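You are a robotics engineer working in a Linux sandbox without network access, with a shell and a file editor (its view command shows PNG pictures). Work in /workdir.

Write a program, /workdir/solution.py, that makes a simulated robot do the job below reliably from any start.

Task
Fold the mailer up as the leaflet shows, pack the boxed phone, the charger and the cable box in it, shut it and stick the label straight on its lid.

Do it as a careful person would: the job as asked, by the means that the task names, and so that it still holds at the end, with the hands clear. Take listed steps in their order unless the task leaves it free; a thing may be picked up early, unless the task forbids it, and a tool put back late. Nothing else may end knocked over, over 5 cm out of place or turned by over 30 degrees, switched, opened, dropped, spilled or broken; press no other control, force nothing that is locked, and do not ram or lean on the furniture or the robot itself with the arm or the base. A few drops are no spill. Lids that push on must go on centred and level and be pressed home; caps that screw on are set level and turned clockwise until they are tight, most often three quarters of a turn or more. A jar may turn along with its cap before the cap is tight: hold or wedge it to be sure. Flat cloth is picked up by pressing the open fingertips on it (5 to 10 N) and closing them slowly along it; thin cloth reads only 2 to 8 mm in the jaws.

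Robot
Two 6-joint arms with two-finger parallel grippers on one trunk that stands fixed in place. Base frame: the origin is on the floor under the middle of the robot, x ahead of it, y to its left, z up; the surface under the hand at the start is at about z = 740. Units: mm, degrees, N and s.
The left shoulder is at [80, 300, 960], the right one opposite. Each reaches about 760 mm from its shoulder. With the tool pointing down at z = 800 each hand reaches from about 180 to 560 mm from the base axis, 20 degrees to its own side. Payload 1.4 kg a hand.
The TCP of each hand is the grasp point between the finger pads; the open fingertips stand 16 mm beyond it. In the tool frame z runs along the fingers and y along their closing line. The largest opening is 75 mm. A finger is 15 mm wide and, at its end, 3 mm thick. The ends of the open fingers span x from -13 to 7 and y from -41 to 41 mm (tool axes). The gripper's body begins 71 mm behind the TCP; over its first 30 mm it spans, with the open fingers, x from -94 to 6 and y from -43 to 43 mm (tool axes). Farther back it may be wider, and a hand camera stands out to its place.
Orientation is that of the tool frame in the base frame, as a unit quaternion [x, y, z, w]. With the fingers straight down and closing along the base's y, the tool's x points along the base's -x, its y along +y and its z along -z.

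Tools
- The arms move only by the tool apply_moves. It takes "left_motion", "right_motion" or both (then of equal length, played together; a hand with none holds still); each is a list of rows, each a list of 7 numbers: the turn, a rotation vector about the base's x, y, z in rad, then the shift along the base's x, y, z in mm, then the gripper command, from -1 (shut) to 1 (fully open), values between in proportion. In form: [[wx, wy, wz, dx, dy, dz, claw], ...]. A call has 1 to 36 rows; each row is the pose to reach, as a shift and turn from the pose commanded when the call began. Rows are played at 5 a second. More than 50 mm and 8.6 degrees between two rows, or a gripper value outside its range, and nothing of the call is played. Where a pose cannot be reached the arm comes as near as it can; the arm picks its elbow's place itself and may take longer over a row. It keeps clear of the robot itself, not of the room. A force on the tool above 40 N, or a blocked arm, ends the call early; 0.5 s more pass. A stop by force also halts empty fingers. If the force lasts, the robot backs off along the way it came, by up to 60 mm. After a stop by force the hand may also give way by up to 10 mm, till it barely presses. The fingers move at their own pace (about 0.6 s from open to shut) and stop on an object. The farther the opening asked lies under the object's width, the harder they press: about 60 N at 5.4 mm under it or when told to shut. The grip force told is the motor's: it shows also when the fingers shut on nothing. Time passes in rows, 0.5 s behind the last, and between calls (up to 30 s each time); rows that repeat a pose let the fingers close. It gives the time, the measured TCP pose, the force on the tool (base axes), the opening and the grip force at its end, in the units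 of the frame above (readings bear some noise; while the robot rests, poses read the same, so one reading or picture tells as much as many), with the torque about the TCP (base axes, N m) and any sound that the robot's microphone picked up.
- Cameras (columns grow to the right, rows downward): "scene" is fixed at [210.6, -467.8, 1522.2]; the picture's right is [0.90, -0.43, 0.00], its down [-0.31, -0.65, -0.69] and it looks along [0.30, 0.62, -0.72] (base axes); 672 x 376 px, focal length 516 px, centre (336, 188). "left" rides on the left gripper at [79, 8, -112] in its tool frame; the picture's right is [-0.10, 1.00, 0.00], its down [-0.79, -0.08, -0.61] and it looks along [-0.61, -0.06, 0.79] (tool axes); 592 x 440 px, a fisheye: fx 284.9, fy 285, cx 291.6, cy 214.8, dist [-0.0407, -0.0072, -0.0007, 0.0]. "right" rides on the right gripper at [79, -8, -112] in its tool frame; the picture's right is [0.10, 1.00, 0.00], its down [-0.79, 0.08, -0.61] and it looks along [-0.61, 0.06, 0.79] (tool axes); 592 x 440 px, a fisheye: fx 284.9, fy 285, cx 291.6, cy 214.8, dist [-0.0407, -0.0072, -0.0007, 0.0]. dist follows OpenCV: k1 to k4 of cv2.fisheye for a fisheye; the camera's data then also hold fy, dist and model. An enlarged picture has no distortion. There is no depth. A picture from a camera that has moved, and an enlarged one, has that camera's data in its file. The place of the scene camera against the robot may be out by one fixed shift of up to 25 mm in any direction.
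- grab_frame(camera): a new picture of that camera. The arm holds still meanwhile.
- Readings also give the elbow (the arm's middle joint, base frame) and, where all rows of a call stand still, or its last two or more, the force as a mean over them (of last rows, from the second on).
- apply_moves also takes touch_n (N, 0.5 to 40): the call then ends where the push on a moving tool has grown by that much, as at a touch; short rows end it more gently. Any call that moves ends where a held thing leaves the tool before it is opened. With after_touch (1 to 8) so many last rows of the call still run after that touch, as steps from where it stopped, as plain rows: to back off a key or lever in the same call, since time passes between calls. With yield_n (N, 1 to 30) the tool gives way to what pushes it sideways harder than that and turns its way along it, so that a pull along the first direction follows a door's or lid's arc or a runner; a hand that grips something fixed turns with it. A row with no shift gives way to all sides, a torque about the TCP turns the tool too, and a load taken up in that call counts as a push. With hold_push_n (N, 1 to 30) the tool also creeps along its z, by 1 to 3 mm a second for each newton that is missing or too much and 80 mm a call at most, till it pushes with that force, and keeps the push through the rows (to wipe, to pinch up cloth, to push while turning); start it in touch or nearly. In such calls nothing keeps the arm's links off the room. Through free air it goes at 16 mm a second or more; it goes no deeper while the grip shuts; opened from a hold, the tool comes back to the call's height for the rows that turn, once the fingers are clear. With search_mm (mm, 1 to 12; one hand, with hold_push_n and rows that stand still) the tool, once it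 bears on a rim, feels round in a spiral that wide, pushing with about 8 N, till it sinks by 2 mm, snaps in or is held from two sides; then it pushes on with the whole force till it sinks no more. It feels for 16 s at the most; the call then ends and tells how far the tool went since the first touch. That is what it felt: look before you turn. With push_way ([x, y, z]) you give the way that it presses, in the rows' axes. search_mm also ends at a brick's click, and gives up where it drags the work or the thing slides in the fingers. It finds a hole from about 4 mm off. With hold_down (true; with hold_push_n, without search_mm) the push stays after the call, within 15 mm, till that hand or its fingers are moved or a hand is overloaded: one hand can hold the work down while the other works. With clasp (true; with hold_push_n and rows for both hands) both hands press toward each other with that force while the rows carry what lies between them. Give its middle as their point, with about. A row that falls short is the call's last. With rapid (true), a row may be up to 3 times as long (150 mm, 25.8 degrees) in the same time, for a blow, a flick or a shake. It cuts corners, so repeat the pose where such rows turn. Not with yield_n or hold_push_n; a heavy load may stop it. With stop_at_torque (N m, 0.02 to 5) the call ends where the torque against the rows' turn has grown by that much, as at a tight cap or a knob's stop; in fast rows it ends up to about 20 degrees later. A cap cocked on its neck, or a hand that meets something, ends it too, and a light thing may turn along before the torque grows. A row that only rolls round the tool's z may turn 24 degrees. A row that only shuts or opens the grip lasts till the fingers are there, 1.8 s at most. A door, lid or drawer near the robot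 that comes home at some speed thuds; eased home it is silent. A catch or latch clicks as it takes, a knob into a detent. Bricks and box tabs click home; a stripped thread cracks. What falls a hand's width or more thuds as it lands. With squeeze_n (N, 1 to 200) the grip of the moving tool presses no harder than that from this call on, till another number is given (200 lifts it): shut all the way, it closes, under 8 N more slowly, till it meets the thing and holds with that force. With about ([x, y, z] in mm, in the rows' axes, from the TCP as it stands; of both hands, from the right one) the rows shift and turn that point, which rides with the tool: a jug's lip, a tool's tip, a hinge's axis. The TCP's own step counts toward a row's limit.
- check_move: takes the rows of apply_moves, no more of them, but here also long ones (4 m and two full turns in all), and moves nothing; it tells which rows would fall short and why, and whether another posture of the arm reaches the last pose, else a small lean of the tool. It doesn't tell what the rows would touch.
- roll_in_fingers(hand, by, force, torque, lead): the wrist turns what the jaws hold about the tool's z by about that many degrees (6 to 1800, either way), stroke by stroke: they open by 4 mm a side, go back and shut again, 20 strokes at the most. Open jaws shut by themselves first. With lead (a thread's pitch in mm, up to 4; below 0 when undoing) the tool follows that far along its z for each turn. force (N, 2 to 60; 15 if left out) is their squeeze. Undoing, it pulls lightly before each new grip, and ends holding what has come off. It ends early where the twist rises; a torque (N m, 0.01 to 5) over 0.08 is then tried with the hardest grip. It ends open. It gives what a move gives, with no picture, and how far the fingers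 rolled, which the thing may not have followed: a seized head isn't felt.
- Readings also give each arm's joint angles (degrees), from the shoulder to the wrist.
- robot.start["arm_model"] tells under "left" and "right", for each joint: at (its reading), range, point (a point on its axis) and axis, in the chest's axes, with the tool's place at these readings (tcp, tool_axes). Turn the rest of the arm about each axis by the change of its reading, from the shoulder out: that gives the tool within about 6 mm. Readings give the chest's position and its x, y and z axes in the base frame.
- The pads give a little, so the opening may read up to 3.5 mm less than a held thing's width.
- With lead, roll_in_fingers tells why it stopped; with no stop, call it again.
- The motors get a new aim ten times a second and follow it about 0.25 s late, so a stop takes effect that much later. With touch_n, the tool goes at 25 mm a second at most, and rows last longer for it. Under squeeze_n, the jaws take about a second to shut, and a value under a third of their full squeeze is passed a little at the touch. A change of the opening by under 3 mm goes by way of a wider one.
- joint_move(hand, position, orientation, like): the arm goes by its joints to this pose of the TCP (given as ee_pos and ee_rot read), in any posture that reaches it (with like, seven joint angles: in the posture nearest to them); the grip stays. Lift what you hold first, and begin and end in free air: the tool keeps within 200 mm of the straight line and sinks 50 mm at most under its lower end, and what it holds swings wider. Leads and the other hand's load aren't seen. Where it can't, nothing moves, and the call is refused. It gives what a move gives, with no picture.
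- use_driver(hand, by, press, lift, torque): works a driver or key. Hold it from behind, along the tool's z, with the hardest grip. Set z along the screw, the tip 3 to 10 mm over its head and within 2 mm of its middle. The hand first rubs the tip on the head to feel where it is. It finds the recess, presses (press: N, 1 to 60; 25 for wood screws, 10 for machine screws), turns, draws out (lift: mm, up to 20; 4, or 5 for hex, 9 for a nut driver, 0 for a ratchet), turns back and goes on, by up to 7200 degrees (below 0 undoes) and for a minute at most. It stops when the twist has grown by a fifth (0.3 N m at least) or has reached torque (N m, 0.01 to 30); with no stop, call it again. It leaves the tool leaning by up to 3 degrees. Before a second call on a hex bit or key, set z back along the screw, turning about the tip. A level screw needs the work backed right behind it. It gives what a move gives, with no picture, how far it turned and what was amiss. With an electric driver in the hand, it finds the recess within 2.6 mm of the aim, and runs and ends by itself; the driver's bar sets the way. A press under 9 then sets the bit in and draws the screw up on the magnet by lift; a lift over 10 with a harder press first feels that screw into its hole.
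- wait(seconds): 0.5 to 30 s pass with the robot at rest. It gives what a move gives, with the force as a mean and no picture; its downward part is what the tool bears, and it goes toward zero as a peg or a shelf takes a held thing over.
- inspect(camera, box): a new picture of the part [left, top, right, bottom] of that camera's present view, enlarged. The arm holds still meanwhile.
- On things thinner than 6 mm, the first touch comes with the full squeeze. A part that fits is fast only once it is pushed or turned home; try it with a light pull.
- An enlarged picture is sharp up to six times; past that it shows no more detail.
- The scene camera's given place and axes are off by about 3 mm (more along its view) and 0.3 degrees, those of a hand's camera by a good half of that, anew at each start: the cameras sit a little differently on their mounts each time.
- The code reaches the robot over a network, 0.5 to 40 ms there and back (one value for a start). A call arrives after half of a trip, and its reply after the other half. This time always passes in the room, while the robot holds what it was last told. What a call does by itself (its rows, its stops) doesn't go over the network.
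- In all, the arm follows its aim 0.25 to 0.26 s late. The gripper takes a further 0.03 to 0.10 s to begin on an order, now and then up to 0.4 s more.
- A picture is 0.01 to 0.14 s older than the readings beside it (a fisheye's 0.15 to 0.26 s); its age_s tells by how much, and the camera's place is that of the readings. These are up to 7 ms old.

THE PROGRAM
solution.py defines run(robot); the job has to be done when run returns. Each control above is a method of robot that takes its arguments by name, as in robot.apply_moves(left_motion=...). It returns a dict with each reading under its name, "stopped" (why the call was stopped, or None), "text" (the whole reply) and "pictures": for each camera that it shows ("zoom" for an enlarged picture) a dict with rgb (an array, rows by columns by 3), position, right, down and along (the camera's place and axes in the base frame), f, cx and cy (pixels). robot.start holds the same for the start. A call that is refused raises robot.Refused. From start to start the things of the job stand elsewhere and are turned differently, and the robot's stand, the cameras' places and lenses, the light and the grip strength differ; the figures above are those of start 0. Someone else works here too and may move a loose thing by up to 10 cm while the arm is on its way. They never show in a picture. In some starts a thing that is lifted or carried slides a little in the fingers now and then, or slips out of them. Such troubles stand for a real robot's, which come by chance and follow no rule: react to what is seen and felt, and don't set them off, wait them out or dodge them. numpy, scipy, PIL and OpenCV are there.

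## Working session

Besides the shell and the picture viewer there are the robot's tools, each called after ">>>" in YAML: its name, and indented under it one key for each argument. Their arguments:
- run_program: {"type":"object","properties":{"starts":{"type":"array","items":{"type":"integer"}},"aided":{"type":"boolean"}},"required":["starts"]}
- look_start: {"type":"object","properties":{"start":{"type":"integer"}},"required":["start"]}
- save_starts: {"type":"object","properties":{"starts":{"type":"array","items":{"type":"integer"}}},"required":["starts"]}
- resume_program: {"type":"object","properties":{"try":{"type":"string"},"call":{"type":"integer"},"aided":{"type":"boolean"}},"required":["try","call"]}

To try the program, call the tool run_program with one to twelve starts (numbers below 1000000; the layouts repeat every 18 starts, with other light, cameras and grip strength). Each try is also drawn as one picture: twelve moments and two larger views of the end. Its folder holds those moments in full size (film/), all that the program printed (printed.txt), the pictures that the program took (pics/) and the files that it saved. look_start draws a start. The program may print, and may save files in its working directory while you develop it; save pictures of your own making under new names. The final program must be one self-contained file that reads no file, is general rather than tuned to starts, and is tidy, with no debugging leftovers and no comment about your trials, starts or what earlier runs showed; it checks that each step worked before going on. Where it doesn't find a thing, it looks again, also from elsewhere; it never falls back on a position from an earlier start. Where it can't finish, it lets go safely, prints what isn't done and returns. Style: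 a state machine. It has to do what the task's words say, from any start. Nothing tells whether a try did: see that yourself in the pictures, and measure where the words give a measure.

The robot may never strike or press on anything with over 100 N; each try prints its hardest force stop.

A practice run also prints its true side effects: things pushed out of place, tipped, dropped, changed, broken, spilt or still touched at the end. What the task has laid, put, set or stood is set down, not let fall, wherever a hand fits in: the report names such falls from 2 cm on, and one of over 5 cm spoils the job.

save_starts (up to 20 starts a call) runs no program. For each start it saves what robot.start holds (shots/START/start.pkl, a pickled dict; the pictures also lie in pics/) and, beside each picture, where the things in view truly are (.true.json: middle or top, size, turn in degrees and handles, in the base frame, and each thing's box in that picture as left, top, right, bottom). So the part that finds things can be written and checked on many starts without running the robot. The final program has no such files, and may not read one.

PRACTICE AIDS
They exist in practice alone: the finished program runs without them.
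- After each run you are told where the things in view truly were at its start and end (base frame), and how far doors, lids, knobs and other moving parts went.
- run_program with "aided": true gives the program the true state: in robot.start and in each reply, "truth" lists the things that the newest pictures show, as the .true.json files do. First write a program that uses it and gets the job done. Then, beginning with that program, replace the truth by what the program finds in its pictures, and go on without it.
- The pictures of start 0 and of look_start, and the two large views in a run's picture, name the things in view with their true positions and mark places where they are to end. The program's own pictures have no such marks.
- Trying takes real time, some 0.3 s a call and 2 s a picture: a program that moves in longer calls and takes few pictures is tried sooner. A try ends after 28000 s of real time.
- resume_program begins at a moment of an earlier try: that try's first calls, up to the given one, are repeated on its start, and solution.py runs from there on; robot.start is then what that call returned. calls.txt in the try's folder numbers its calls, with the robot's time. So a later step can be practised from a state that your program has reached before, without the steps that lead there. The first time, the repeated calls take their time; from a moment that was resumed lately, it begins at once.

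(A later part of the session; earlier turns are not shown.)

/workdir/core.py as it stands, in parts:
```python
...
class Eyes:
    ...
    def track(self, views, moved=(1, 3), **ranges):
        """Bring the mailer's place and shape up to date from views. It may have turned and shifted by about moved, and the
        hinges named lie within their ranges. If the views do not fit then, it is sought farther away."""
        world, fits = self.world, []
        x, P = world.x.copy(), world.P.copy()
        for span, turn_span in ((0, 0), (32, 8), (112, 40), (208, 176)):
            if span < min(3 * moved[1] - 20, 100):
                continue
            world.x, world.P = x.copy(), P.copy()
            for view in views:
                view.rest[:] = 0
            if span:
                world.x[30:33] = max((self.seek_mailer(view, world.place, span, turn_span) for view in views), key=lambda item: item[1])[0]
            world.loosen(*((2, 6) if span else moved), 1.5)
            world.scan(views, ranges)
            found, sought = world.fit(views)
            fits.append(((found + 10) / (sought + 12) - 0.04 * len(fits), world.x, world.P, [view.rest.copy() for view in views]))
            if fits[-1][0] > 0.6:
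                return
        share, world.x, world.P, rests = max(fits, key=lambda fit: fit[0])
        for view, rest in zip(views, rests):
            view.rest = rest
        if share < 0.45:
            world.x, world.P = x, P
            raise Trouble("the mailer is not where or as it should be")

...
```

```bash
cd /workdir; for s in 0 2 4 5 7 9; do echo "== $s"; cat runs/090_start$s/out.txt | sed -E 's/ t[0-9]+ c[0-9]+//; s/(wing|outer|top|inner)[LR]=[0-4] //g; s/the move was stopped in row//; s/the mailer is not where or as it should be/LOST/; s/ +/ /g' | cut -c1-175 | tail -n +2; done
```

```text
== 0
 slide -88,318,59 for [-78 280 76] -> -88,304,91 #32 d[-0 6 2] 
 slide -88,304,91 for [-78 280 78] -> -77,280,80 #42 d[0 5 4] 
lift_flap: flap=25 m-77,281,81 d[0 4 4] CK72
raise_back: the move fell short
raise_back: flap=25 m-77,281,81 d[0 4 4] CK85
raise_back: back=63 flap=28 m-74,280,80 d[1 4 4] CK111
 slide -74,280,80 for [-93 359 69] -> -94,352,67 #121 d[1 4 5] 
lift_front: front=15 back=62 flap=27 m-93,350,67 d[1 3 5] CK152
crimp_back: front=15 beL=-9 beR=-9 back=90 lid=-14 flap=11 m-92,349,66 d[1 4 5] back:83!90 CK178
raise_front: front=70 beL=-9 beR=-9 back=82 lid=-15 flap=11 m-94,355,69 d[1 4 5] feR:-6!1 front:89!70 feL:-14!0 CK208
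make_side L: the fingers have missed the mailer
make_side L: front=55 beL=-9 beR=-9 back=80 lid=-15 flap=11 m-90,383,93 d[0 3 5] feR:-6!0 front:89!55 feL:-13!0 CK218
 slide -90,383,93 for [-90 341 53] -> -90,383,93 #223 d[-0 4 5] feR:-6!0 front:89!55 feL:-13!0 flap:5!11
make_side L: the fingers have missed the mailer
make_side L: front=55 beL=-9 beR=-9 back=79 lid=-15 flap=11 m-90,383,93 d[1 -1 9] feR:-7!0 front:89!55 feL:-13!0 lid:-20!-15 CK229
 slide -90,383,93 for [-89 337 57] -> -90,383,93 #233 d[0 1 6] feR:-7!0 front:89!55 feL:-13!0
make_side L: the fingers have missed the mailer
make_side L: front=55 beL=-9 beR=-9 back=77 lid=-16 flap=11 m-90,383,93 d[1 2 1] feR:-8!0 front:88!55 feL:-13!0 CK239
 slide -90,383,93 for [-89 340 49] -> -90,383,93 #243 d[0 2 4] feR:-8!0 front:88!56 feL:-13!0
make_side L: the fingers have missed the mailer
== 2
 slide -125,395,84 for [-164 475 156] -> -149,423,179 #32 d[0 -9 -4] 
 slide -149,423,179 for [-159 429 175] -> -152,426,191 #43 d[0 -13 -2] 
 slide -152,426,191 for [-162 458 159] -> -151,436,175 #54 d[1 -11 -1] 
 slide -151,436,175 for [-160 440 174] -> -156,445,191 #65 d[1 -13 -1] 
 slide -156,445,191 for [-155 432 160] -> -153,437,164 #76 d[0 -13 -1] 
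lift_flap: flap=23 m-153,438,160 d[0 -13 -1] CK106
raise_back: back=64 lid=5 flap=27 m-153,437,160 d[0 -12 -1] CK134
 slide -153,437,160 for [-103 410 129] -> -103,419,127 #144 d[1 -12 -1] 
lift_front: front=16 back=61 lid=5 flap=26 m-103,418,127 d[1 -12 -0] CK175
 slide -103,418,127 for [-112 361 97] -> -112,363,103 #185 d[1 -11 -1] 
crimp_back: beR=-29 front=16 back=88 lid=-26 beL=-29 flap=6 m-111,373,101 d[1 -12 -1] beL:-12!-29 CK210
raise_front: beR=-29 front=83 back=88 lid=-26 beL=-29 flap=6 m-111,373,101 d[0 -11 -1] feL:-7!-1 beL:-12!-29 CK237
 slide -111,373,101 for [-101 437 130] -> -101,451,130 #248 d[0 -12 0] 
make_side L: beR=-29 front=86 back=84 lid=-24 feL=90 outerL=90 topL=69 innerL=109 beL=90 flap=6 m-101,458,131 d[0 -13 2] topL:77!69 innerL:101!109 CK341
 slide -101,458,131 for [-81 370 163] -> -82,390,157 #352 d[1 -13 2] outerL:91!52 topL:78!47 innerL:100!66
STOPPED 379 stopped in row 4 (left hand): the held thing left the tool; the commanded pose is now the measured one
make_side L: beR=-29 front=83 back=85 lid=-24 feL=76 outerL=34 topL=101 innerL=5 beL=86 flap=7 m-82,393,154 d[1 -13 1] feL:86!76 outerL:45!34 topL:93!101 innerL:101!5 CK387
make_side L: beR=-29 front=83 back=84 lid=-24 feL=86 outerL=17 topL=101 innerL=6 beL=91 flap=7 m-81,398,150 d[0 -13 1] topL:86!101 innerL:23!6 CK420
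 slide -81,398,150 for [-91 400 136] -> -91,417,139 #431 d[1 -13 1] topL:87!101 innerL:21!6
make_side L: the back is out of reach
make_side L: beR=-29 front=83 back=82 lid=-24 feL=86 outerL=17 topL=101 innerL=6 beL=91 flap=7 m-92,414,137 d[1 -13 1] topL:88!101 innerL:21!6 CK442
make_side L: the back is out of reach
make_side L: beR=-29 front=81 back=81 lid=-24 feL=86 outerL=17 topL=101 innerL=6 beL=91 flap=7 m-92,407,131 d[0 -13 1] topL:87!101 innerL:21!6 CK453
== 4
lift_flap: flap=24 m-96,268,-47 d[-0 4 -2] CK48
raise_back: back=65 flap=29 m-97,268,-49 d[0 4 -2] CK74
 slide -97,268,-49 for [-77 377 -6] -> -78,374,-9 #84 d[1 3 -1] 
lift_front: back=63 front=16 flap=28 m-78,375,-7 d[-0 3 -0] CK115
 slide -78,375,-7 for [-88 348 -7] -> -89,345,-11 #125 d[0 3 -0] 
crimp_back: back=92 beR=-12 lid=-16 front=16 beL=-12 flap=10 m-89,356,-8 d[0 3 -0] back:84!92 CK148
raise_front: back=84 beR=-12 lid=-16 front=86 feL=-6 beL=-12 feR=-6 flap=10 m-90,357,-6 d[1 3 -0] CK175
 slide -90,357,-6 for [-89 345 -6] -> -89,355,-5 #185 d[0 2 0] 
 slide -89,355,-5 for [-89 342 -5] -> -90,344,-4 #196 d[1 3 -0] 
STOPPED 267 stopped in row 2 (right hand): the held thing left the tool; the commanded pose is now the measured one
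make_side R: back=84 lid=-17 front=86 feL=-6 beL=-11 flap=11 m-89,349,-4 d[0 2 -0] CK284
 slide -89,349,-4 for [-89 366 -34] -> -89,375,-32 #295 d[1 2 1] 
STOPPED 366 stopped in row 2 (left hand): the held thing left the tool; the commanded pose is now the measured one
make_side L: back=84 innerL=104 lid=-17 topL=75 front=88 outerL=90 feL=90 beL=90 flap=11 m-89,372,-29 d[-0 2 1] topL:88!75 beL:98!90 CK389
make_side L: back=84 innerL=102 lid=-17 topL=77 front=87 outerL=90 feL=90 beL=90 flap=11 m-89,370,-29 d[1 2 0] innerL:90!102 beL:98!90 CK422
make_side L: back=84 innerL=101 lid=-17 topL=78 front=87 outerL=90 feL=90 beL=90 flap=11 m-88,369,-29 d[-0 2 1] topL:86!78 beL:98!90 CK455
make_side L: back=84 innerL=102 lid=-17 topL=77 front=88 outerL=90 feL=90 beL=90 flap=11 m-86,358,-30 d[0 2 0] topL:86!77 beL:98!90 CK488
make_side L: back=84 innerL=101 lid=-17 topL=78 front=87 outerL=90 feL=90 beL=90 flap=11 m-84,356,-31 d[0 3 1] topL:86!78 beL:98!90 CK521
== 5
 slide -56,356,-121 for [ -27 406 -122] -> -37,408,-107 #31 d[-0 3 -2] 
 slide -37,408,-107 for [ -27 411 -109] -> -29,404,-112 #41 d[-0 4 -3] 
lift_flap: flap=26 m-29,406,-108 d[-0 3 -2] CK71
raise_back: back=65 flap=30 m-29,406,-107 d[-0 3 -3] CK97
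 slide -29,406,-107 for [-89 379 -95] -> -88,384,-90 #107 d[-1 3 -3] 
lift_front: front=14 back=63 flap=30 m-88,382,-92 d[-0 2 -3] CK135
crimp_back: front=14 back=84 beL=-12 beR=-12 lid=-17 flap=16 m-86,381,-92 d[-1 2 -3] CK158
raise_front: front=86 feL=-7 back=83 feR=-7 beL=-12 beR=-12 lid=-18 flap=16 m-87,381,-91 d[-0 3 -4] CK185
 slide -87,381,-91 for [-97 429 -50] -> -97,430,-47 #197 d[-1 3 -4] 
make_side R: front=86 feL=-8 back=82 feR=88 outerR=52 beL=-10 topR=34 beR=88 innerR=70 lid=-19 flap=16 m-97,433,-48 d[-1 2 -4] topR:85!34 beR:95!88 innerR:18!70 CK303
STOPPED 314 stopped in row 4 (right hand): the held thing left the tool; the commanded pose is now the measured one
STOPPED 323 stopped in row 12 (right hand): the held thing left the tool; the commanded pose is now the measured one
 track 342 FAILED 134/416 d[-0 7 -4] outerR:90!54 topR:80!11 beR:94!86 innerR:100!74
look: LOST
make_side R: front=86 feL=-8 back=79 feR=88 outerR=54 beL=-10 topR=11 beR=86 innerR=74 lid=-19 flap=16 m-99,430,-50 d[-0 7 -4] outerR:90!54 topR:80!11 beR:94!86 innerR:100!74 
 track 346 FAILED 79/454 d[-2 -40 22] outerR:90!34 topR:80!0 beR:94!86 innerR:100!73
look: LOST
make_side R: front=86 feL=-8 back=79 feR=88 outerR=34 beL=-10 beR=86 innerR=73 lid=-19 flap=16 m-97,477,-76 d[-2 -40 22] outerR:90!34 topR:80!0 beR:94!86 innerR:100!73 CK347
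 track 350 FAILED 102/478 d[-2 -41 22] outerR:90!34 topR:80!-1 beR:94!86 innerR:100!73
look: LOST
make_side R: front=86 feL=-8 back=79 feR=88 outerR=34 beL=-10 beR=86 innerR=73 lid=-19 flap=16 m-97,478,-76 d[-2 -41 22] outerR:90!34 topR:80!-1 beR:94!86 innerR:100!73 CK351
 track 354 FAILED 61/406 d[43 -11 19] outerR:90!32 topR:80!-2 beR:94!86 innerR:100!72
look: LOST
make_side R: front=86 feL=-8 back=79 feR=88 outerR=32 beL=-10 topR=-2 beR=86 innerR=72 lid=-19 flap=16 m-142,448,-73 d[43 -11 19] outerR:90!32 topR:80!-2 beR:94!86 innerR:100!
 track 358 FAILED 96/338 d[43 -11 19] outerR:90!32 topR:80!-2 beR:94!86 innerR:100!72
look: LOST
make_side R: front=86 feL=-8 back=79 feR=88 outerR=32 beL=-10 topR=-2 beR=86 innerR=72 lid=-19 flap=16 m-142,448,-73 d[43 -11 19] outerR:90!32 topR:80!-2 beR:94!86 innerR:100!
== 7
 slide -104,420,78 for [-55 343 58] -> -102,430,76 #32 d[-0 -3 -3] 
 slide -102,430,76 for [-62 322 58] -> -62,335,70 #42 d[-0 -3 -1] 
lift_flap: flap=24 m-62,331,68 d[-0 -2 -0] CK72
raise_back: back=65 flap=28 m-62,332,69 d[-0 -3 -0] CK98
 slide -62,332,69 for [-92 389 39] -> -92,392,41 #108 d[-1 -4 -0] 
lift_front: front=16 back=63 flap=28 m-92,390,40 d[-1 -3 -1] CK137
crimp_back: front=16 back=81 lid=-12 flap=11 m-91,388,40 d[-1 -5 -3] CK160
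 track 167 FAILED 40/100 d[-1 -3 -5] 
raise_front: LOST
raise_front: front=17 back=81 lid=-12 flap=11 m-91,388,40 d[-1 -5 -3] CK175
raise_front: front=84 back=78 lid=-12 flap=11 m-93,391,41 d[-0 -5 -3] CK202
 slide -93,391,41 for [-93 371 23] -> -93,385,29 #213 d[-0 -5 -3] 
make_side L: feL=87 front=85 outerL=52 topL=39 innerL=67 beL=88 back=80 lid=-16 flap=11 m-92,385,30 d[-1 -5 -3] topL:68!39 innerL:40!67 beL:95!88 CK318
 track 353 FAILED 58/306 d[-44 -37 -19] front:87!82 outerL:90!33 topL:80!3 innerL:100!72 beL:95!86
look: LOST
make_side L: feL=88 front=82 outerL=33 innerL=72 beL=86 back=77 lid=-15 flap=11 m-47,423,48 d[-44 -37 -19] front:87!82 outerL:90!33 topL:80!3 innerL:100!72 beL:95!86 CK354
 track 357 FAILED 51/380 d[-45 -40 -19] outerL:90!33 topL:80!2 innerL:100!72 beL:95!86
look: LOST
make_side L: feL=88 front=84 outerL=33 innerL=72 beL=86 back=77 lid=-15 flap=11 m-46,426,48 d[-45 -40 -19] outerL:90!33 topL:80!2 innerL:100!72 beL:95!86 CK358
 track 361 FAILED 25/343 d[-23 -109 -49] outerL:90!67 topL:80!-23 innerL:100!-6 beL:95!86
look: LOST
make_side L: feL=85 front=84 outerL=67 topL=-23 innerL=-6 beL=86 back=75 lid=-15 flap=11 m-68,495,78 d[-23 -109 -49] outerL:90!67 topL:80!-23 innerL:100!-6 beL:95!86 CK362
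 track 365 FAILED 93/546 d[-22 -109 -49] outerL:90!67 topL:80!-23 innerL:100!-7 beL:95!86
look: LOST
make_side L: feL=85 front=84 outerL=67 topL=-23 innerL=-7 beL=86 back=75 lid=-15 flap=11 m-69,495,78 d[-22 -109 -49] outerL:90!67 topL:80!-23 innerL:100!-7 beL:95!86 CK366
== 9
 slide 69,514,127 for [ 19 394 10] -> 52,461,114 #32 d[0 -0 4] 
 slide 52,461,114 for [ 22 401 13] -> 9,400,13 #42 d[1 1 3] 
lift_flap: flap=28 m9,399,12 d[1 1 4] CK69
raise_back: flap=31 back=65 m9,398,11 d[0 1 3] CK95
 slide 9,398,11 for [-91 384 74] -> -91,386,74 #106 d[1 -0 4] 
lift_front: flap=26 back=62 front=16 m-91,387,77 d[0 -0 3] CK136
 slide -91,387,77 for [-91 387 65] -> -91,384,59 #146 d[0 0 4] 
crimp_back: beL=-6 flap=12 lid=-13 back=82 beR=-6 front=16 m-91,386,59 d[1 0 3] CK169
raise_front: beL=-6 flap=12 lid=-13 back=82 beR=-6 feL=-5 front=85 feR=-5 m-91,387,59 d[0 0 4] CK195
make_side L: beL=88 innerL=68 topL=40 outerL=51 flap=12 lid=-15 back=82 beR=-6 feL=83 front=85 feR=-5 m-91,390,60 d[0 0 4] beL:96!88 innerL:27!68 topL:80!40 CK287
STOPPED 296 stopped in row 4 (left hand): the held thing left the tool; the commanded pose is now the measured one
STOPPED 298 stopped in row 2 (left hand): the held thing left the tool; the commanded pose is now the measured one
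STOPPED 320 stopped in row 4 (left hand): the held thing left the tool; the commanded pose is now the measured one
make_side L: beL=93 innerL=57 topL=18 outerL=52 flap=12 lid=-15 back=80 beR=-6 feL=83 front=85 feR=-5 m-91,392,60 d[0 1 4] innerL:-1!57 topL:73!18 CK329
STOPPED 338 stopped in row 3 (left hand): the held thing left the tool; the commanded pose is now the measured one
STOPPED 348 stopped in row 4 (left hand): the held thing left the tool; the commanded pose is now the measured one
STOPPED 355 stopped in row 12 (left hand): the held thing left the tool; the commanded pose is now the measured one
STOPPED 362 stopped in row 7 (left hand): the held thing left the tool; the commanded pose is now the measured one
STOPPED 367 stopped in row 5 (left hand): the held thing left the tool; the commanded pose is now the measured one
make_side L: beL=91 innerL=58 topL=16 outerL=51 flap=12 lid=-15 back=75 beR=-6 feL=83 front=85 feR=-5 m-89,402,68 d[0 0 3] innerL:-0!58 topL:70!16 CK375
STOPPED 405 stopped in row 4 (left hand): the held thing left the tool; the commanded pose is now the measured one
make_side L: beL=86 innerL=60 topL=18 outerL=56 flap=12 lid=-15 back=74 beR=-6 feL=84 front=85 feR=-5 m-89,408,68 d[-0 0 3] innerL:-3!60 topL:77!18 CK413
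STOPPED 443 stopped in row 5 (left hand): the held thing left the tool; the commanded pose is now the measured one
make_side L: beL=86 innerL=65 topL=20 outerL=51 flap=12 lid=-16 back=72 beR=-6 feL=83 front=85 feR=-5 m-88,414,66 d[-0 -0 3] innerL:5!65 topL:71!20 CK451
```

```bash
cd /workdir; cat src/g_fold.py
```

```text
# ---------------------------------------------------------------- handgrips

END_HAND = {"L": "left", "R": "right"}              # the hand that works at each end of the mailer


def leaning(first, a, second, b):
    """Direction from fingertips to wrist, a and b degrees off the upright toward two level directions."""
    return unit(UP + first * np.tan(np.radians(a)) + second * np.tan(np.radians(b)))


def on_toe(p, R, y=0.0):
    """Tool pose that puts the lower corner of a finger's end at p; y is that finger's place on the closing line."""
    return tip_at(p + UP * 1.7 * abs(R[2, 1]) * (y == 0), R, vec(1 - 5.5 * np.clip(R[2, 0] / 0.15, -1, 1), y, 16))


def sunk(stop, press):
    """The stop a little under the surface that it lies on, so that the joints' friction is taken up downward."""
    return Stop(pose(stop.T[:3, 3] - 3 * UP, stop.T[:3, :3]), stop.grip, press, torque=stop.torque)


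def crease_rest(fold):
    """The angle that a crease springs back to once it has been held at a fold for some seconds."""
    return max(0.63 * (fold - 11), 0)


def crease_fold(rest):
    return rest / 0.63 + 11


def crease_moment(name, rest, angle):
    """What it takes, in N mm, to bend a crease from its rest: it is soft up to its former fold, and yields from there.
    Folded far over, a wall bears on the side panels with its ears."""
    poly, panel = PANELS[name]["poly"], PANELS[name]
    at_crease = poly[np.abs((poly - panel["hinge"][:2]) @ panel["out"][:2]) < 0.5]
    strength = 1.15 if name.startswith(("top", "inner")) else 1.9
    moment = strength * np.ptp(at_crease @ panel["axis"][:2]) * np.clip((angle - rest) / max(crease_fold(rest) - rest, 17), 0, 1)
    return moment + (name in ("front", "back")) * np.clip(30 * (angle - 132), 0, 500)


class Way:
    """A rated way for one hand. build() gives its stops for the mailer's newest known place."""

    def __init__(self, hand, build, stops, posture, cost):
        self.hand, self.build, self.stops, self.posture, self.cost = hand, build, stops, posture, cost
        self.told = self.held = self.then = None

    def part(self, first, last):
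        """The same way with only some of its stops to be kept clear."""
        pick = slice(first, last)
        return Way(self.hand, self.build, self.stops[pick], Posture(self.posture.arm, self.posture.q[pick], self.posture.opening[pick, 0]), self.cost)


class Hands:
    """Plans ways for the hands, and lets one of them hold the mailer down while the other works."""

    HOLD_FORCE = 18.0

    def __init__(self, rig):
        self.rig, self.world = rig, rig.world
        self.holding = self.holding_press = None

    def tip(self, hand):
        return apply(self.world.tool(hand), TIP)

    def best_way(self, build, bounds, hands=HANDS, beside=None, count=60):
        """The best way, of either hand and either roll, that build(flip, *x) -> (cost, stops) gives within bounds.
        beside(way) tells what it costs to take it together with a way of the other hand."""
        found, clouds = [], {}
        for hand, flip in itertools.product(hands, (1, -1)):
            def cost(x, hand=hand, flip=flip):
                own, stops = build(flip, *x)
                rated, posture = self.rig.rate(hand, stops, clouds)
                way = Way(hand, lambda: build(flip, *x)[1], stops, posture, own + rated)
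                return way.cost + (beside(way) if beside else 0), way
            known = self.rig.known[build.__qualname__, hand, flip]
            found.append(search(cost, bounds, self.rig.rng, count, min([item[0] for item in found], default=np.inf), known[-8:]))
            if found[-1][0] < PROHIBITIVE:
                known.append(found[-1][2])
        return min(found, key=lambda item: item[0])[1]

    def crowding(self, work, hold):
        """Cost of a way of work taken while the other hand stays at the end of its way."""
        if max(work.cost, hold.cost) >= PROHIBITIVE:
            return 2 * PROHIBITIVE
        work.told = work.told or self.rig.commanded(work.hand, work.stops)
        hold.held = hold.held or (Posture(self.rig.arms[hold.hand], hold.posture.q[-1], 0), self.rig.commanded(hold.hand, hold.stops[-1:]))
        cost = shortfall(work.posture.from_arm(hold.held[0]), 4, 20) + shortfall(work.told.from_arm(hold.held[1]), 12, 35)
        if hold.stops[-1].touch[0] != "base":
            return cost
        M = inverse(self.world.mailer)
        at, force = apply(M, [apply(stop.T, TIP) for stop in work.stops]), np.array([M[:3, :3] @ stop.press for stop in work.stops])
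        foot, down = apply(M, apply(hold.stops[-1].T, TIP)), self.HOLD_FORCE - force[:, 2]
        moment = cross(at - foot, force)
        pressure = foot[:2] + moment[:, [1, 0]] * (1, -1) / down[:, None]
        return cost + shortfall((125, 57) - np.abs(pressure), -8, 15) + shortfall(32 - np.abs(moment[:, 2]) / down, -8, 20)

    def hold_way(self, work):
        """The best way to press shut fingers on the base while the other hand takes a way of work."""
        shapes = list({tuple(stop.shape.items()): stop.shape for stop in work.stops}.values())
        under = ("base",) + tuple(name for name in ("outerL", "outerR") if self.world.angles[name] < 6 and name not in shapes[-1])
        span = [(108 if name in under else 80) * s for name, s in (("outerL", -1), ("outerR", 1))]

        def build(flip, u, v, a, b, roll):
            M = self.world.mailer
            T = on_toe(apply(M, (u, v, HALF_CARD)), axes(-leaning(M[:3, 0], a, M[:3, 1], b), flip * polar(roll)))
            down = [Stop(T, press=-self.HOLD_FORCE * UP, shape=shape, touch=under) for shape in shapes]
            return (a * a + b * b) / 2500 + 3 * (82 < abs(u) < 97), [shifted(shifted(down[0], 8 * UP), 70)] + down
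        return self.best_way(build, [span, (-45, 45), (-48, 48), (-40, 40), (-90, 90)], [OTHER[work.hand]],
                             lambda way: self.crowding(work, way), 120)

    def two_handed(self, build, bounds, hands=HANDS, held=(0, None), holder=None):
        """The best pair of a way of work and a way to hold the mailer during the held ones of its stops, with their cost.
        holder(work) finds the latter; it presses on the base unless another is given."""
        pairs = []
        for work in sorted((self.best_way(build, bounds, [hand]) for hand in hands), key=lambda way: way.cost):
            for _ in range(3):
                if work.cost >= min([PROHIBITIVE] + [pair[0] - 2 for pair in pairs]):
                    break
                hold = (holder or self.hold_way)(work.part(*held))
                pairs.append((work.cost + hold.cost + self.crowding(work.part(*held), hold), work, hold))
                if pairs[-1][0] > work.cost + 5:
                    work = self.best_way(build, bounds, [work.hand], lambda way: self.crowding(way.part(*held), hold))
                    pairs.append((work.cost + hold.cost + self.crowding(work.part(*held), hold), work, hold))
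                if pairs[-1][0] < 12:
                    return min(pairs, key=lambda pair: pair[0])
        return min(pairs, key=lambda pair: pair[0], default=(PROHIBITIVE, None, None))

    def land(self, hand, stop, settle=False):
        """Set the fingertips down gently at a stop, then take up its press."""
        self.rig.go(hand, [shifted(stop, 5.5 * UP)], 45)
        if settle:
            self.rig.settle(hand, 1.2, 3)
        self.rig.go(hand, [shifted(stop, -3 * UP), sunk(stop, stop.press)], 10)

    def hold(self, way):
        above, down = way.build()[:2]
        self.rig.go(way.hand, [shifted(down, 16 * UP)], 100)
        self.land(way.hand, down)
        self.grasped(way.hand)

    def grasped(self, hand):
        """From now on this hand holds the mailer, with the press that it has."""
        self.holding, self.holding_press = hand, self.rig.here(hand).press
        self.rig.busy.add(hand)

    def pinch(self, way):
        """Take hold of the mailer by a wall."""
        above, round_it, shut = way.build()[:3]
        self.rig.go(way.hand, [round_it], 80)
        self.rig.follow({way.hand: [shifted(shut, 0)]}, 5)
        if not 1 < self.rig.arms[way.hand].opening < 6:
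            raise Trouble("the fingers have missed the mailer")
        self.rig.go(way.hand, [shut], 20)
        self.grasped(way.hand)
        for name, angle in shut.shape.items():
            self.world.expect(name, angle, 2)

    def release(self):
        if self.holding:
            down = self.rig.here(self.holding)
            off = shifted(down, 0, 30) if self.rig.arms[self.holding].opening > 1 else shifted(down, 8 * UP)
            self.rig.go(self.holding, [shifted(down, 0), off], 90, 0)
            self.rig.withdraw(self.holding, 70)
        self.rig.busy.discard(self.holding)
        self.holding = None

    def braced(self, hand, stops, speed):
        """Take the working hand through its stops; the holding hand pushes back against its sideways press."""
        rows = {hand: self.rig.densify(hand, stops, speed)}
        if self.holding:
            down = self.rig.here(self.holding)
            rows[self.holding] = [Stop(down.T, 0, self.holding_press - (0.75, 0.75, 0) * row.press) for row in rows[hand]]
        self.rig.follow(rows)

    def drive(self, hand, stops, speed=50.0):
        """Take the working hand through its stops. The press grows and falls with the fingertip's lag, and the hand goes
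        on only when that is small. Returns the last stop that it reached."""
        share, k = 0.6, 0
        for _ in range(len(stops) + 9):
            stop, way = stops[k], unit(stops[k].press)
            self.braced(hand, [Stop(stop.T, stop.grip, share * stop.press)], speed)
            lag, planned = (apply(stop.T, TIP) - self.tip(hand)) @ way, max(np.linalg.norm(stop.press), 1.5)
            if k == len(stops) - 1 and lag < 3:
                return stop
            if lag > 25:
                break
            share = np.clip(share + 0.7 * lag * (self.rig.force_for(hand, way) @ way) / planned, 0.3, min(3, 22 / planned))
            k = min(k + (lag < 5), len(stops) - 1)
        return stops[max(k - 1, 0)]

    def steer(self, hand, stops, most, speed=45.0):
        """Take a hand through its stops against forces that are not well known: what it misses each by is turned into
        more press, up to most newtons. Returns how far it stays from the last."""
        extra = np.zeros(3)
        for stop in stops:
            for _ in range(4):
                self.rig.go(hand, [Stop(stop.T, stop.grip, stop.press + extra, torque=stop.torque)], speed)
                miss = apply(stop.T, TIP) - self.tip(hand)
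                extra += 0.7 * self.rig.force_for(hand, miss)
                extra *= most / max(np.linalg.norm(extra), most)
                if np.linalg.norm(miss) < 4:
                    break
        return np.linalg.norm(miss)

    def pause(self, seconds):
        self.rig.take(self.rig.robot.wait(seconds=seconds))


class Folder(Hands):
    """The handgrips that fold the mailer's panels."""

    def prise_way(self, name, places, length, slack, tilt):
        """A way to raise a panel that lies on the table with one open gripper: one fingertip stands behind the crease,
        the other squeezes against a cut edge, length from it, and the hand tilts. places are ranges along the crease."""
        world, panel = self.world, PANELS[name]

        def build(flip, side, f, lean):
            frames, rest = world.frames(), max(world.angles[name], 0)
            F, (low, high) = frames[panel["parent"]], places[min(int(side), len(places) - 1)]
            out, axis = F[:3, :3] @ panel["out"], F[:3, :3] @ panel["axis"]
            reach = length * polar(rest)[0] + HALF_CARD * polar(rest)[1]
            behind = min(10.0, 75 - slack - reach)
            span = behind + reach
            foot = apply(F, panel["hinge"] + np.abs(panel["axis"]) * (low + (high - low) * f) - behind * panel["out"]) + HALF_CARD * UP
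            touch = tuple(NAMES[k] for k in panel["carries"]) + (panel["parent"], "base", "outerL", "outerR")

            def stop(angle, width, grip, down, moment):
                R = turn(axis * (angle - 2.5)) @ axes(-leaning(axis, lean, out, 0), flip * out)
                T = on_toe(foot, R, -flip * (width / 2 + 1))
                torque = cross(foot - apply(T, TIP), -down * UP) + axis * moment
                return Stop(T, grip, -down * UP, {name: rest + angle * span / reach}, touch, torque)
            landing = stop(0, span + slack, span + slack, 18, -250)
            tilted = [stop(a, span, span, 24, 1.2 * crease_moment(name, rest, rest + 1.15 * a)) for a in np.linspace(0, tilt, 5)]
            return (lean / 14) ** 2, [shifted(landing, 22 * UP), landing] + tilted
        return self.best_way(build, [(0, len(places)), (0, 1), (-25, 25)], count=30)

    def prise(self, way, name, seconds):
        """The fingers close only so far that the standing one cannot slide over the crease.
        Where they meet no edge, they land again a little farther in."""
        rig, hand = self.rig, way.hand
        stops = way.build()
        least, squeeze = stops[-1].grip - 14, 15 if name == "front" else 12
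        inward = unit((stops[-1].T[:3, 3] - stops[2].T[:3, 3]) * (1, 1, 0))
        for step in (0, 5, 10):
            landing, *tilted = [Stop(shifted(stop, step * inward).T, stop.grip, stop.press, torque=stop.torque) for stop in stops[1:]]
            tilted = [Stop(stop.T, least, stop.press, torque=stop.torque) for stop in tilted]
            self.land(hand, landing, settle=True)
            rig.follow({hand: [Stop(rig.here(hand).T, least, landing.press, torque=landing.torque)]}, 6, squeeze_n=squeeze)
            if rig.arms[hand].squeeze > 3:
                break
            rig.go(hand, [shifted(landing, 6 * UP, least)], 40)
        rig.go(hand, tilted, 22)
        self.pause(seconds)
        rig.go(hand, tilted[-2:1:-1], 40)
        rig.follow({hand: [shifted(tilted[2], 0, landing.grip)]}, 3, squeeze_n=200)
        rig.go(hand, [shifted(tilted[2], 25, landing.grip)], 70)

    def push_plan(self, name, on, edge, last, overlap, flex=None, drag=0.0, preload=0.0):
        """What folds the crease name to the angle last with shut fingers, which reach behind an edge of the panel on.
        flex gives the angles by which the creases between the two give way meanwhile. With drag, the fingers
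        draw the panel down by so many millimetres beyond a right angle; preload presses them on an edge that they lift by friction."""
        world, ends = self.world, (vec(*edge[0], 0), vec(*edge[1], 0))
        across = cross(UP, unit(ends[1] - ends[0]))
        across *= np.sign((PANELS[on]["poly"].mean(0) - edge[0]) @ across[:2])

        def build(flip, f, a, b, roll):
            rest = world.angles[name]
            angles = np.linspace(rest, last, int((last - rest) / 14) + 2)
            moments = np.array([crease_moment(name, rest, angle) for angle in angles])
            shapes = [{name: angle, **{k: world.angles[k] + give * moment / moments[-1] for k, give in (flex or {}).items()}}
                      for angle, moment in zip(angles, moments)]
            F = np.array([world.frames(**shape)[on] for shape in shapes])
            at, inward, normal = F[:, :3, :3] @ (ends[0] + (ends[1] - ends[0]) * f) + F[:, :3, 3], F[:, :3, :3] @ across, F[:, :3, 2]
            ahead = unit((inward[0] + normal[0]) * (1, 1, 0))
            R = axes(-leaning(-ahead, a, cross(UP, ahead), b), flip * yaw_turn(roll) @ ahead)
            facing, deep = normal @ R[:, 2], inward @ R[:, 2]
            along = units(R[:, 2] - np.maximum(facing, 0)[:, None] * (normal - inward))
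            contact = units(normal * np.where(facing < 0, deep, 1)[:, None] - inward * np.minimum(facing, 0)[:, None])
            riding = np.clip((0.95 - (contact * normal).sum(1)) / 0.3, 0, 1)
            room = np.clip((at[:, 2] - world.table - 5) / np.maximum(-along[:, 2], 0.01), 1.0, overlap)
            p = at + along * (room + (room[0] - room) * riding)[:, None]
            p, shift = self.bearing(F, on, p, R, -contact)
            way = units(contact + normal * 0.8 + inward * 0.4 * (1 - riding)[:, None])
            centre, axis = hinge_line(world.frames(), name)
            force = way * (moments / np.maximum(cross(p - centre, way) @ axis, 20))[:, None]
            sinking = drag * np.clip((angles - 80) / (last - 80), 0, 1)[:, None] * UP
            p, force = p - sinking, force - sinking / 6 + preload * riding[:, None] * contact
            lowest = world.table + 2 + np.abs(R[2, :2]) @ (6, 2)
            stops = [Stop(tip_at(np.maximum(tip, (-np.inf, -np.inf, lowest)), R), 0, press, shape, (on,)) for tip, press, shape in zip(p, force, shapes)]
            ready = shifted(stops[0], -10 * unit(contact[0] * (1, 1, 0)))
            cost = ((shift / 10) ** 2).mean()
            cost += shortfall((along * inward).sum(1), 0.3, 0.7) + shortfall((contact * normal).sum(1), 0.2, 0.6)
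            return cost + shortfall(p[:, 2] - world.table, 2, 4) + 10 * bool(drag) * shortfall(p[-1, 2] - world.table, 8, 13), [shifted(ready, 35), ready] + stops
        return build, [(0, 1), (-55, 62), (-55, 55), (-90, 90)]

    @staticmethod
    def bearing(F, name, p, R, away):
        """Fingertip places, moved from p along away, at which the gripper just touches a panel; how far they moved."""
        P = (CARD_POINTS[name] @ F[:, :3, :3].transpose(0, 2, 1) + (F[:, :3, 3] - p)[:, None]) @ R + TIP
        step, shift = (away @ R)[:, None], np.full(len(p), 50.0)
        for _ in range(5):
            shift = np.maximum(shift - gripper_distance(P - step * shift[:, None, None], 0).min(1) + HALF_CARD, 3)
        return p + away * shift[:, None], shift

    def push(self, way, name, seconds):
        rig, hand = self.rig, way.hand
        above, ready, *stops = way.build()
        rig.go(hand, [ready, shifted(stops[0], 0)], 60)
        reached = self.drive(hand, stops[not stops[0].press.any():])
        self.pause(seconds)
        rest = max(crease_rest(reached.shape[name]), self.world.angles[name])
        back = [stop for stop in stops[::-1] if rest - 30 < stop.shape[name] <= reached.shape[name]]
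        self.braced(hand, [shifted(stop, 0) for stop in back] + [shifted(back[-1], 45)], 90)
        self.world.expect(name, rest, 8)

    def ear_way(self, name, hold, end=None):
        """A way to fold an ear in, or to set the back wall upright by its edge at an end, while the other hand holds."""
        end = end or name[-1]
        s = SIGN[end]
        if name == "back":
            plans = [(((93 * s, 90), (93 * s, 108)), 93, 14)]
        elif name.startswith("back"):
            plans = [(((146.3 * s, 72), (146.3 * s, 90)), 146, 16, None, 8)]
        else:
            plans = [(((146.3 * s, -72), (146.3 * s, -95)), 146, 16), (((128 * s, -108), (138 * s, -108)), 146, 22)]
        ways = [self.best_way(*self.push_plan(name, name, *plan), [END_HAND[end]], lambda way: self.crowding(way, hold), 120) for plan in plans]
        for way in ways:
            way.cost += self.crowding(way, hold)
        return min(ways, key=lambda way: way.cost)

    def on_lid(self, flip, u, lean, **shape):
        """The tool's pose when it reaches over the tuck flap, as deep as its lean allows, and pinches the lid."""
        F = self.world.frames(**shape)["lid"]
        v = 287 - polar(abs(lean)) @ (87, -6, 0)
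        return F @ tip_at(vec(u, v, 0), axes((np.tan(np.radians(lean)), -1, 0), flip * UP))

    def crimp_plan(self, last):
        """What folds the half raised back wall to the angle last: the hand draws the lid upright, pinches it from above
        and pushes it down, so that the wall folds under it and the lid is left leaning back, out of the way."""
        world = self.world

        def build(flip, u, reaching, lean):
            rest, back = world.angles["back"], world.mailer[:3, 1]

            def stop(wall, lid, slant=None, grip=0):
                shape = {"back": wall, "lid": lid}
                T, frames = self.on_lid(flip, u, lean, **shape), world.frames(**shape)
                if slant is None:
                    return Stop(T, grip, shape=shape, touch=("lid", "flap"))
                (crease, axis), foot, way = hinge_line(frames, "lid"), hinge_line(frames, "back")[0], slant * back - UP
                bent = np.clip(18 * lid, -320, 320)
                moment = crease_moment("back", rest, wall) - bent
                force, arm = (0.95 if wall == last else 0.7) * way * moment / (cross(crease - foot, way) @ axis), crease - apply(T, TIP)
                return Stop(T, grip, force, shape, ("lid", "flap"), axis * bent + cross(arm - axis * (arm @ axis), force))

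            def fork(behind, below, **shape):
                edge = apply(world.frames(**shape)["flap"], (u, 280, 0))
                return Stop(tip_at(edge - back * behind + R[:, 2] * below, R), 75, shape=shape, touch=("lid", "flap"))
            R = self.on_lid(flip, u, reaching, back=90, lid=0)[:3, :3]
            upright = max(rest, 85)
            stops = [stop(*step) for step in ((98, 0, -1), (112, -8, -0.3), (128, -20, -0.1), (138, -30, 0), (last, -38, 0.1))]
            left = {"back": crease_rest(last), "lid": -crease_rest(36), "flap": 9, "back earL": -12, "back earR": -12}
            taking = [fork(20, -18), fork(20, 35), stop(upright, 90 - upright, grip=46)]
            leaving = [stop(left["back"] + 5, -12), fork(-8, 35, **left), fork(-8, -18, **left)]
            return (u / 50) ** 2 + (reaching / 30) ** 2 + (lean / 12) ** 2, taking + stops + leaving
        return build, [(-55, 55), (-35, 35), (-25, 25)]

    def crimp(self, way, seconds):
        rig, hand = self.rig, way.hand
        above, fork, taken, *stops, upright, loose, clear = way.build()
        rig.go(hand, [fork], 90)
        self.steer(hand, [taken], 6, 70)
        self.steer(hand, [shifted(taken, 0, 16)], 6)
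        rig.follow({hand: [Stop(taken.T, 0, rig.here(hand).press)]}, 4)
        if self.tip(hand)[2] > apply(self.world.frames(**taken.shape)["flap"], PANELS["flap"]["hinge"])[2] - 8:
            raise Trouble("the fingers do not reach the lid")
        self.braced(hand, stops[:2], 45)
        self.release()
        rig.make_room(hand, stops)
        rig.go(hand, stops[2:], 40)
        self.pause(seconds)
        rig.go(hand, [Stop(stop.T, 0, stop.press / 3, torque=stop.torque / 3) for stop in stops[-2:0:-1]] + [upright], 60)
        rig.go(hand, [shifted(upright, 0, 24), loose, clear], 110)
        for name, angle in clear.shape.items():
            self.world.expect(name, angle, 8)

    # Rolling a side over: the leading fingertip's u and height, the opening, the share of the hand's outward lean,
    # the press outward and down, and the three creases.
    ROLL = [(228, 32, 0, 1, 0, 0, (14, 0, 0)), (195, 30, 0, 1, 0, 0, (26, 0, 0)), (172, 66, 0, 1, -0.6, -0.5, (42, 0, 0)),
            (147, 88, 0, 0.95, -0.6, -0.3, (60, 0, 0)), (122, 98, 0, 0.8, -0.6, 0, (77, 0, 0)), (98, 101, 0, 0.65, -0.8, 0, (90, 0, 0)),
            (80, 98, 10, 0.5, -0.9, 0.8, (90, 25, 0)), (64, 87, 40, 0.35, -0.4, 1.5, (90, 52, 0)), (56, 70, 62, 0.15, 0.3, 2, (90, 80, 0)),
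            (55, 54, 60, 0, 0.6, 2.5, (90, 90, 10)), (58, 42, 52, 0, 0.4, 2.5, (90, 90, 30)), (62, 29, 46, 0, 0.4, 2.5, (90, 90, 48)),
            (66, 16, 40, 0, 0.4, 2, (90, 90, 62)), (78, 17, 22, 0, 0, 0, (90, 90, 76)), (88, 21, 10, 0, 0, 0, (90, 90, 90))]
    # The same for a side that stands half open.
    ROLL_ON = [(78, 80, 75, 0.95, 0, 0, (52, 60, 50)), (58, 72, 66, 0.75, -0.6, 0.5, (68, 60, 50)), (48, 60, 62, 0.4, -0.4, 2, (85, 70, 45))]

    def roll_plan(self, end):
        """What rolls a side over the ears: one finger pushes it up from below and takes the inner wall round and down,
        while the other comes down outside the outer wall, till the two pinch the double wall."""
        s, names = SIGN[end], ("outer" + end, "top" + end, "inner" + end)
        touch = names + ("front ear" + end, "back ear" + end)
        outer, top, inner = (self.world.angles[name] for name in names)
        steps = self.ROLL if outer < 25 else self.ROLL[9:] if outer + top + inner > 215 else self.ROLL_ON + self.ROLL[9:]

        def build(flip, v, forward, outward):
            M = self.world.mailer
            out, stops = s * M[:3, 0], []
            for u, height, grip, lean, across, down, angles in steps:
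                R = axes(-leaning(-M[:3, 1], forward * (0.3 + 0.7 * lean), out, outward * lean), flip * out)
                T = tip_at(apply(M, (s * u, v, height)), R, vec(1, -flip * grip / 2, 16))
                stops.append(Stop(T, grip, across * out - down * UP, dict(zip(names, angles)), touch))
            done = shifted(stops[-1], 0, 36)
            cost = ((v + 5) / 25) ** 2 + ((forward - 10) / 20) ** 2 + ((outward - 46) / 6) ** 2
            return cost, [shifted(stops[0], 60)] + stops + [done, shifted(done, 70)]
        return build, [(-30, 10), (-10, 30), (36, 54)]

    def tilted(self, stop, end, angle):
        """A stop of the hand that pinches the mailer, when it has tipped the end up by an angle."""
        M = self.world.mailer
        D = twist([*(-SIGN[end] * angle * M[:3, 1]), 0, 0, 0], apply(M, (-SIGN[end] * 97, 0, -HALF_CARD)))
        return Stop(D @ stop.T, 0, -2 * UP, stop.shape, NAMES)

    def pinch_plan(self, end):
        """What holds the mailer by its front wall, well away from one end, and can tip that end up."""
        s = SIGN[end]

        def build(flip, u, lean):
            shape = {"front": 87}
            F, tip = self.world.frames()["front"], vec(-s * u, -88, 0)
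            L = tip_at(tip, axes((s * np.tan(np.radians(lean)), 1, 0), flip * UP))
            round_it = Stop(F @ L, 30, touch=("front",))
            shut = Stop(self.world.frames(**shape)["front"] @ L, 0, -10 * UP, shape, ("front",))
            return ((lean - 20) / 25) ** 2 + ((u - 40) / 25) ** 2, [shifted(round_it, 60), round_it, shut, self.tilted(shut, end, 14), shut]
        return build, [(20, 70), (0, 45)]

    def roll(self, way, end):
        rig, hand, holder = self.rig, way.hand, self.holding
        above, *stops, loose, clear = way.build()
        held, rig.heard = rig.here(holder), ""
        if self.world.angles["outer" + end] < 25:
            rig.go(holder, [self.tilted(held, end, angle) for angle in (0, 14)], 60)
            rig.go(hand, stops[:2], 80)
            rig.go(holder, [self.tilted(held, end, 0), held], 50)
            stops = stops[2:]
        for stop in stops[:-1]:
            self.braced(hand, [stop], 50)
        locked = self.lock(hand, stops[-1])
        rig.follow({hand: [loose]}, 3, squeeze_n=200)
        rig.go(hand, [clear], 90)
        for name, angle in zip(loose.shape, (90, 80, 100)):
            self.world.expect(name, angle, 1)
        return locked

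    def lock(self, hand, stop):
        """Pinch a rolled side and drag its inner wall down till the tabs click. The pinch has to be so light
        that the outer finger slides. Returns whether they did."""
        rig = self.rig
        rig.follow({hand: [shifted(stop, 0, 0)]}, 4)
        width = rig.arms[hand].opening
        for grip in width - vec(1.3, 0.7, 2.0, 1.3):
            rig.follow({hand: [shifted(stop, 0, opening) for opening in (width + 4, width + 4, grip)]}, 3)
            rig.go(hand, [Stop(stop.T, grip, -28 * UP)], 20, 3)
            rig.go(hand, [shifted(stop, 0, grip)], 20)
            if "click" in rig.heard:
                return True
        return False
```

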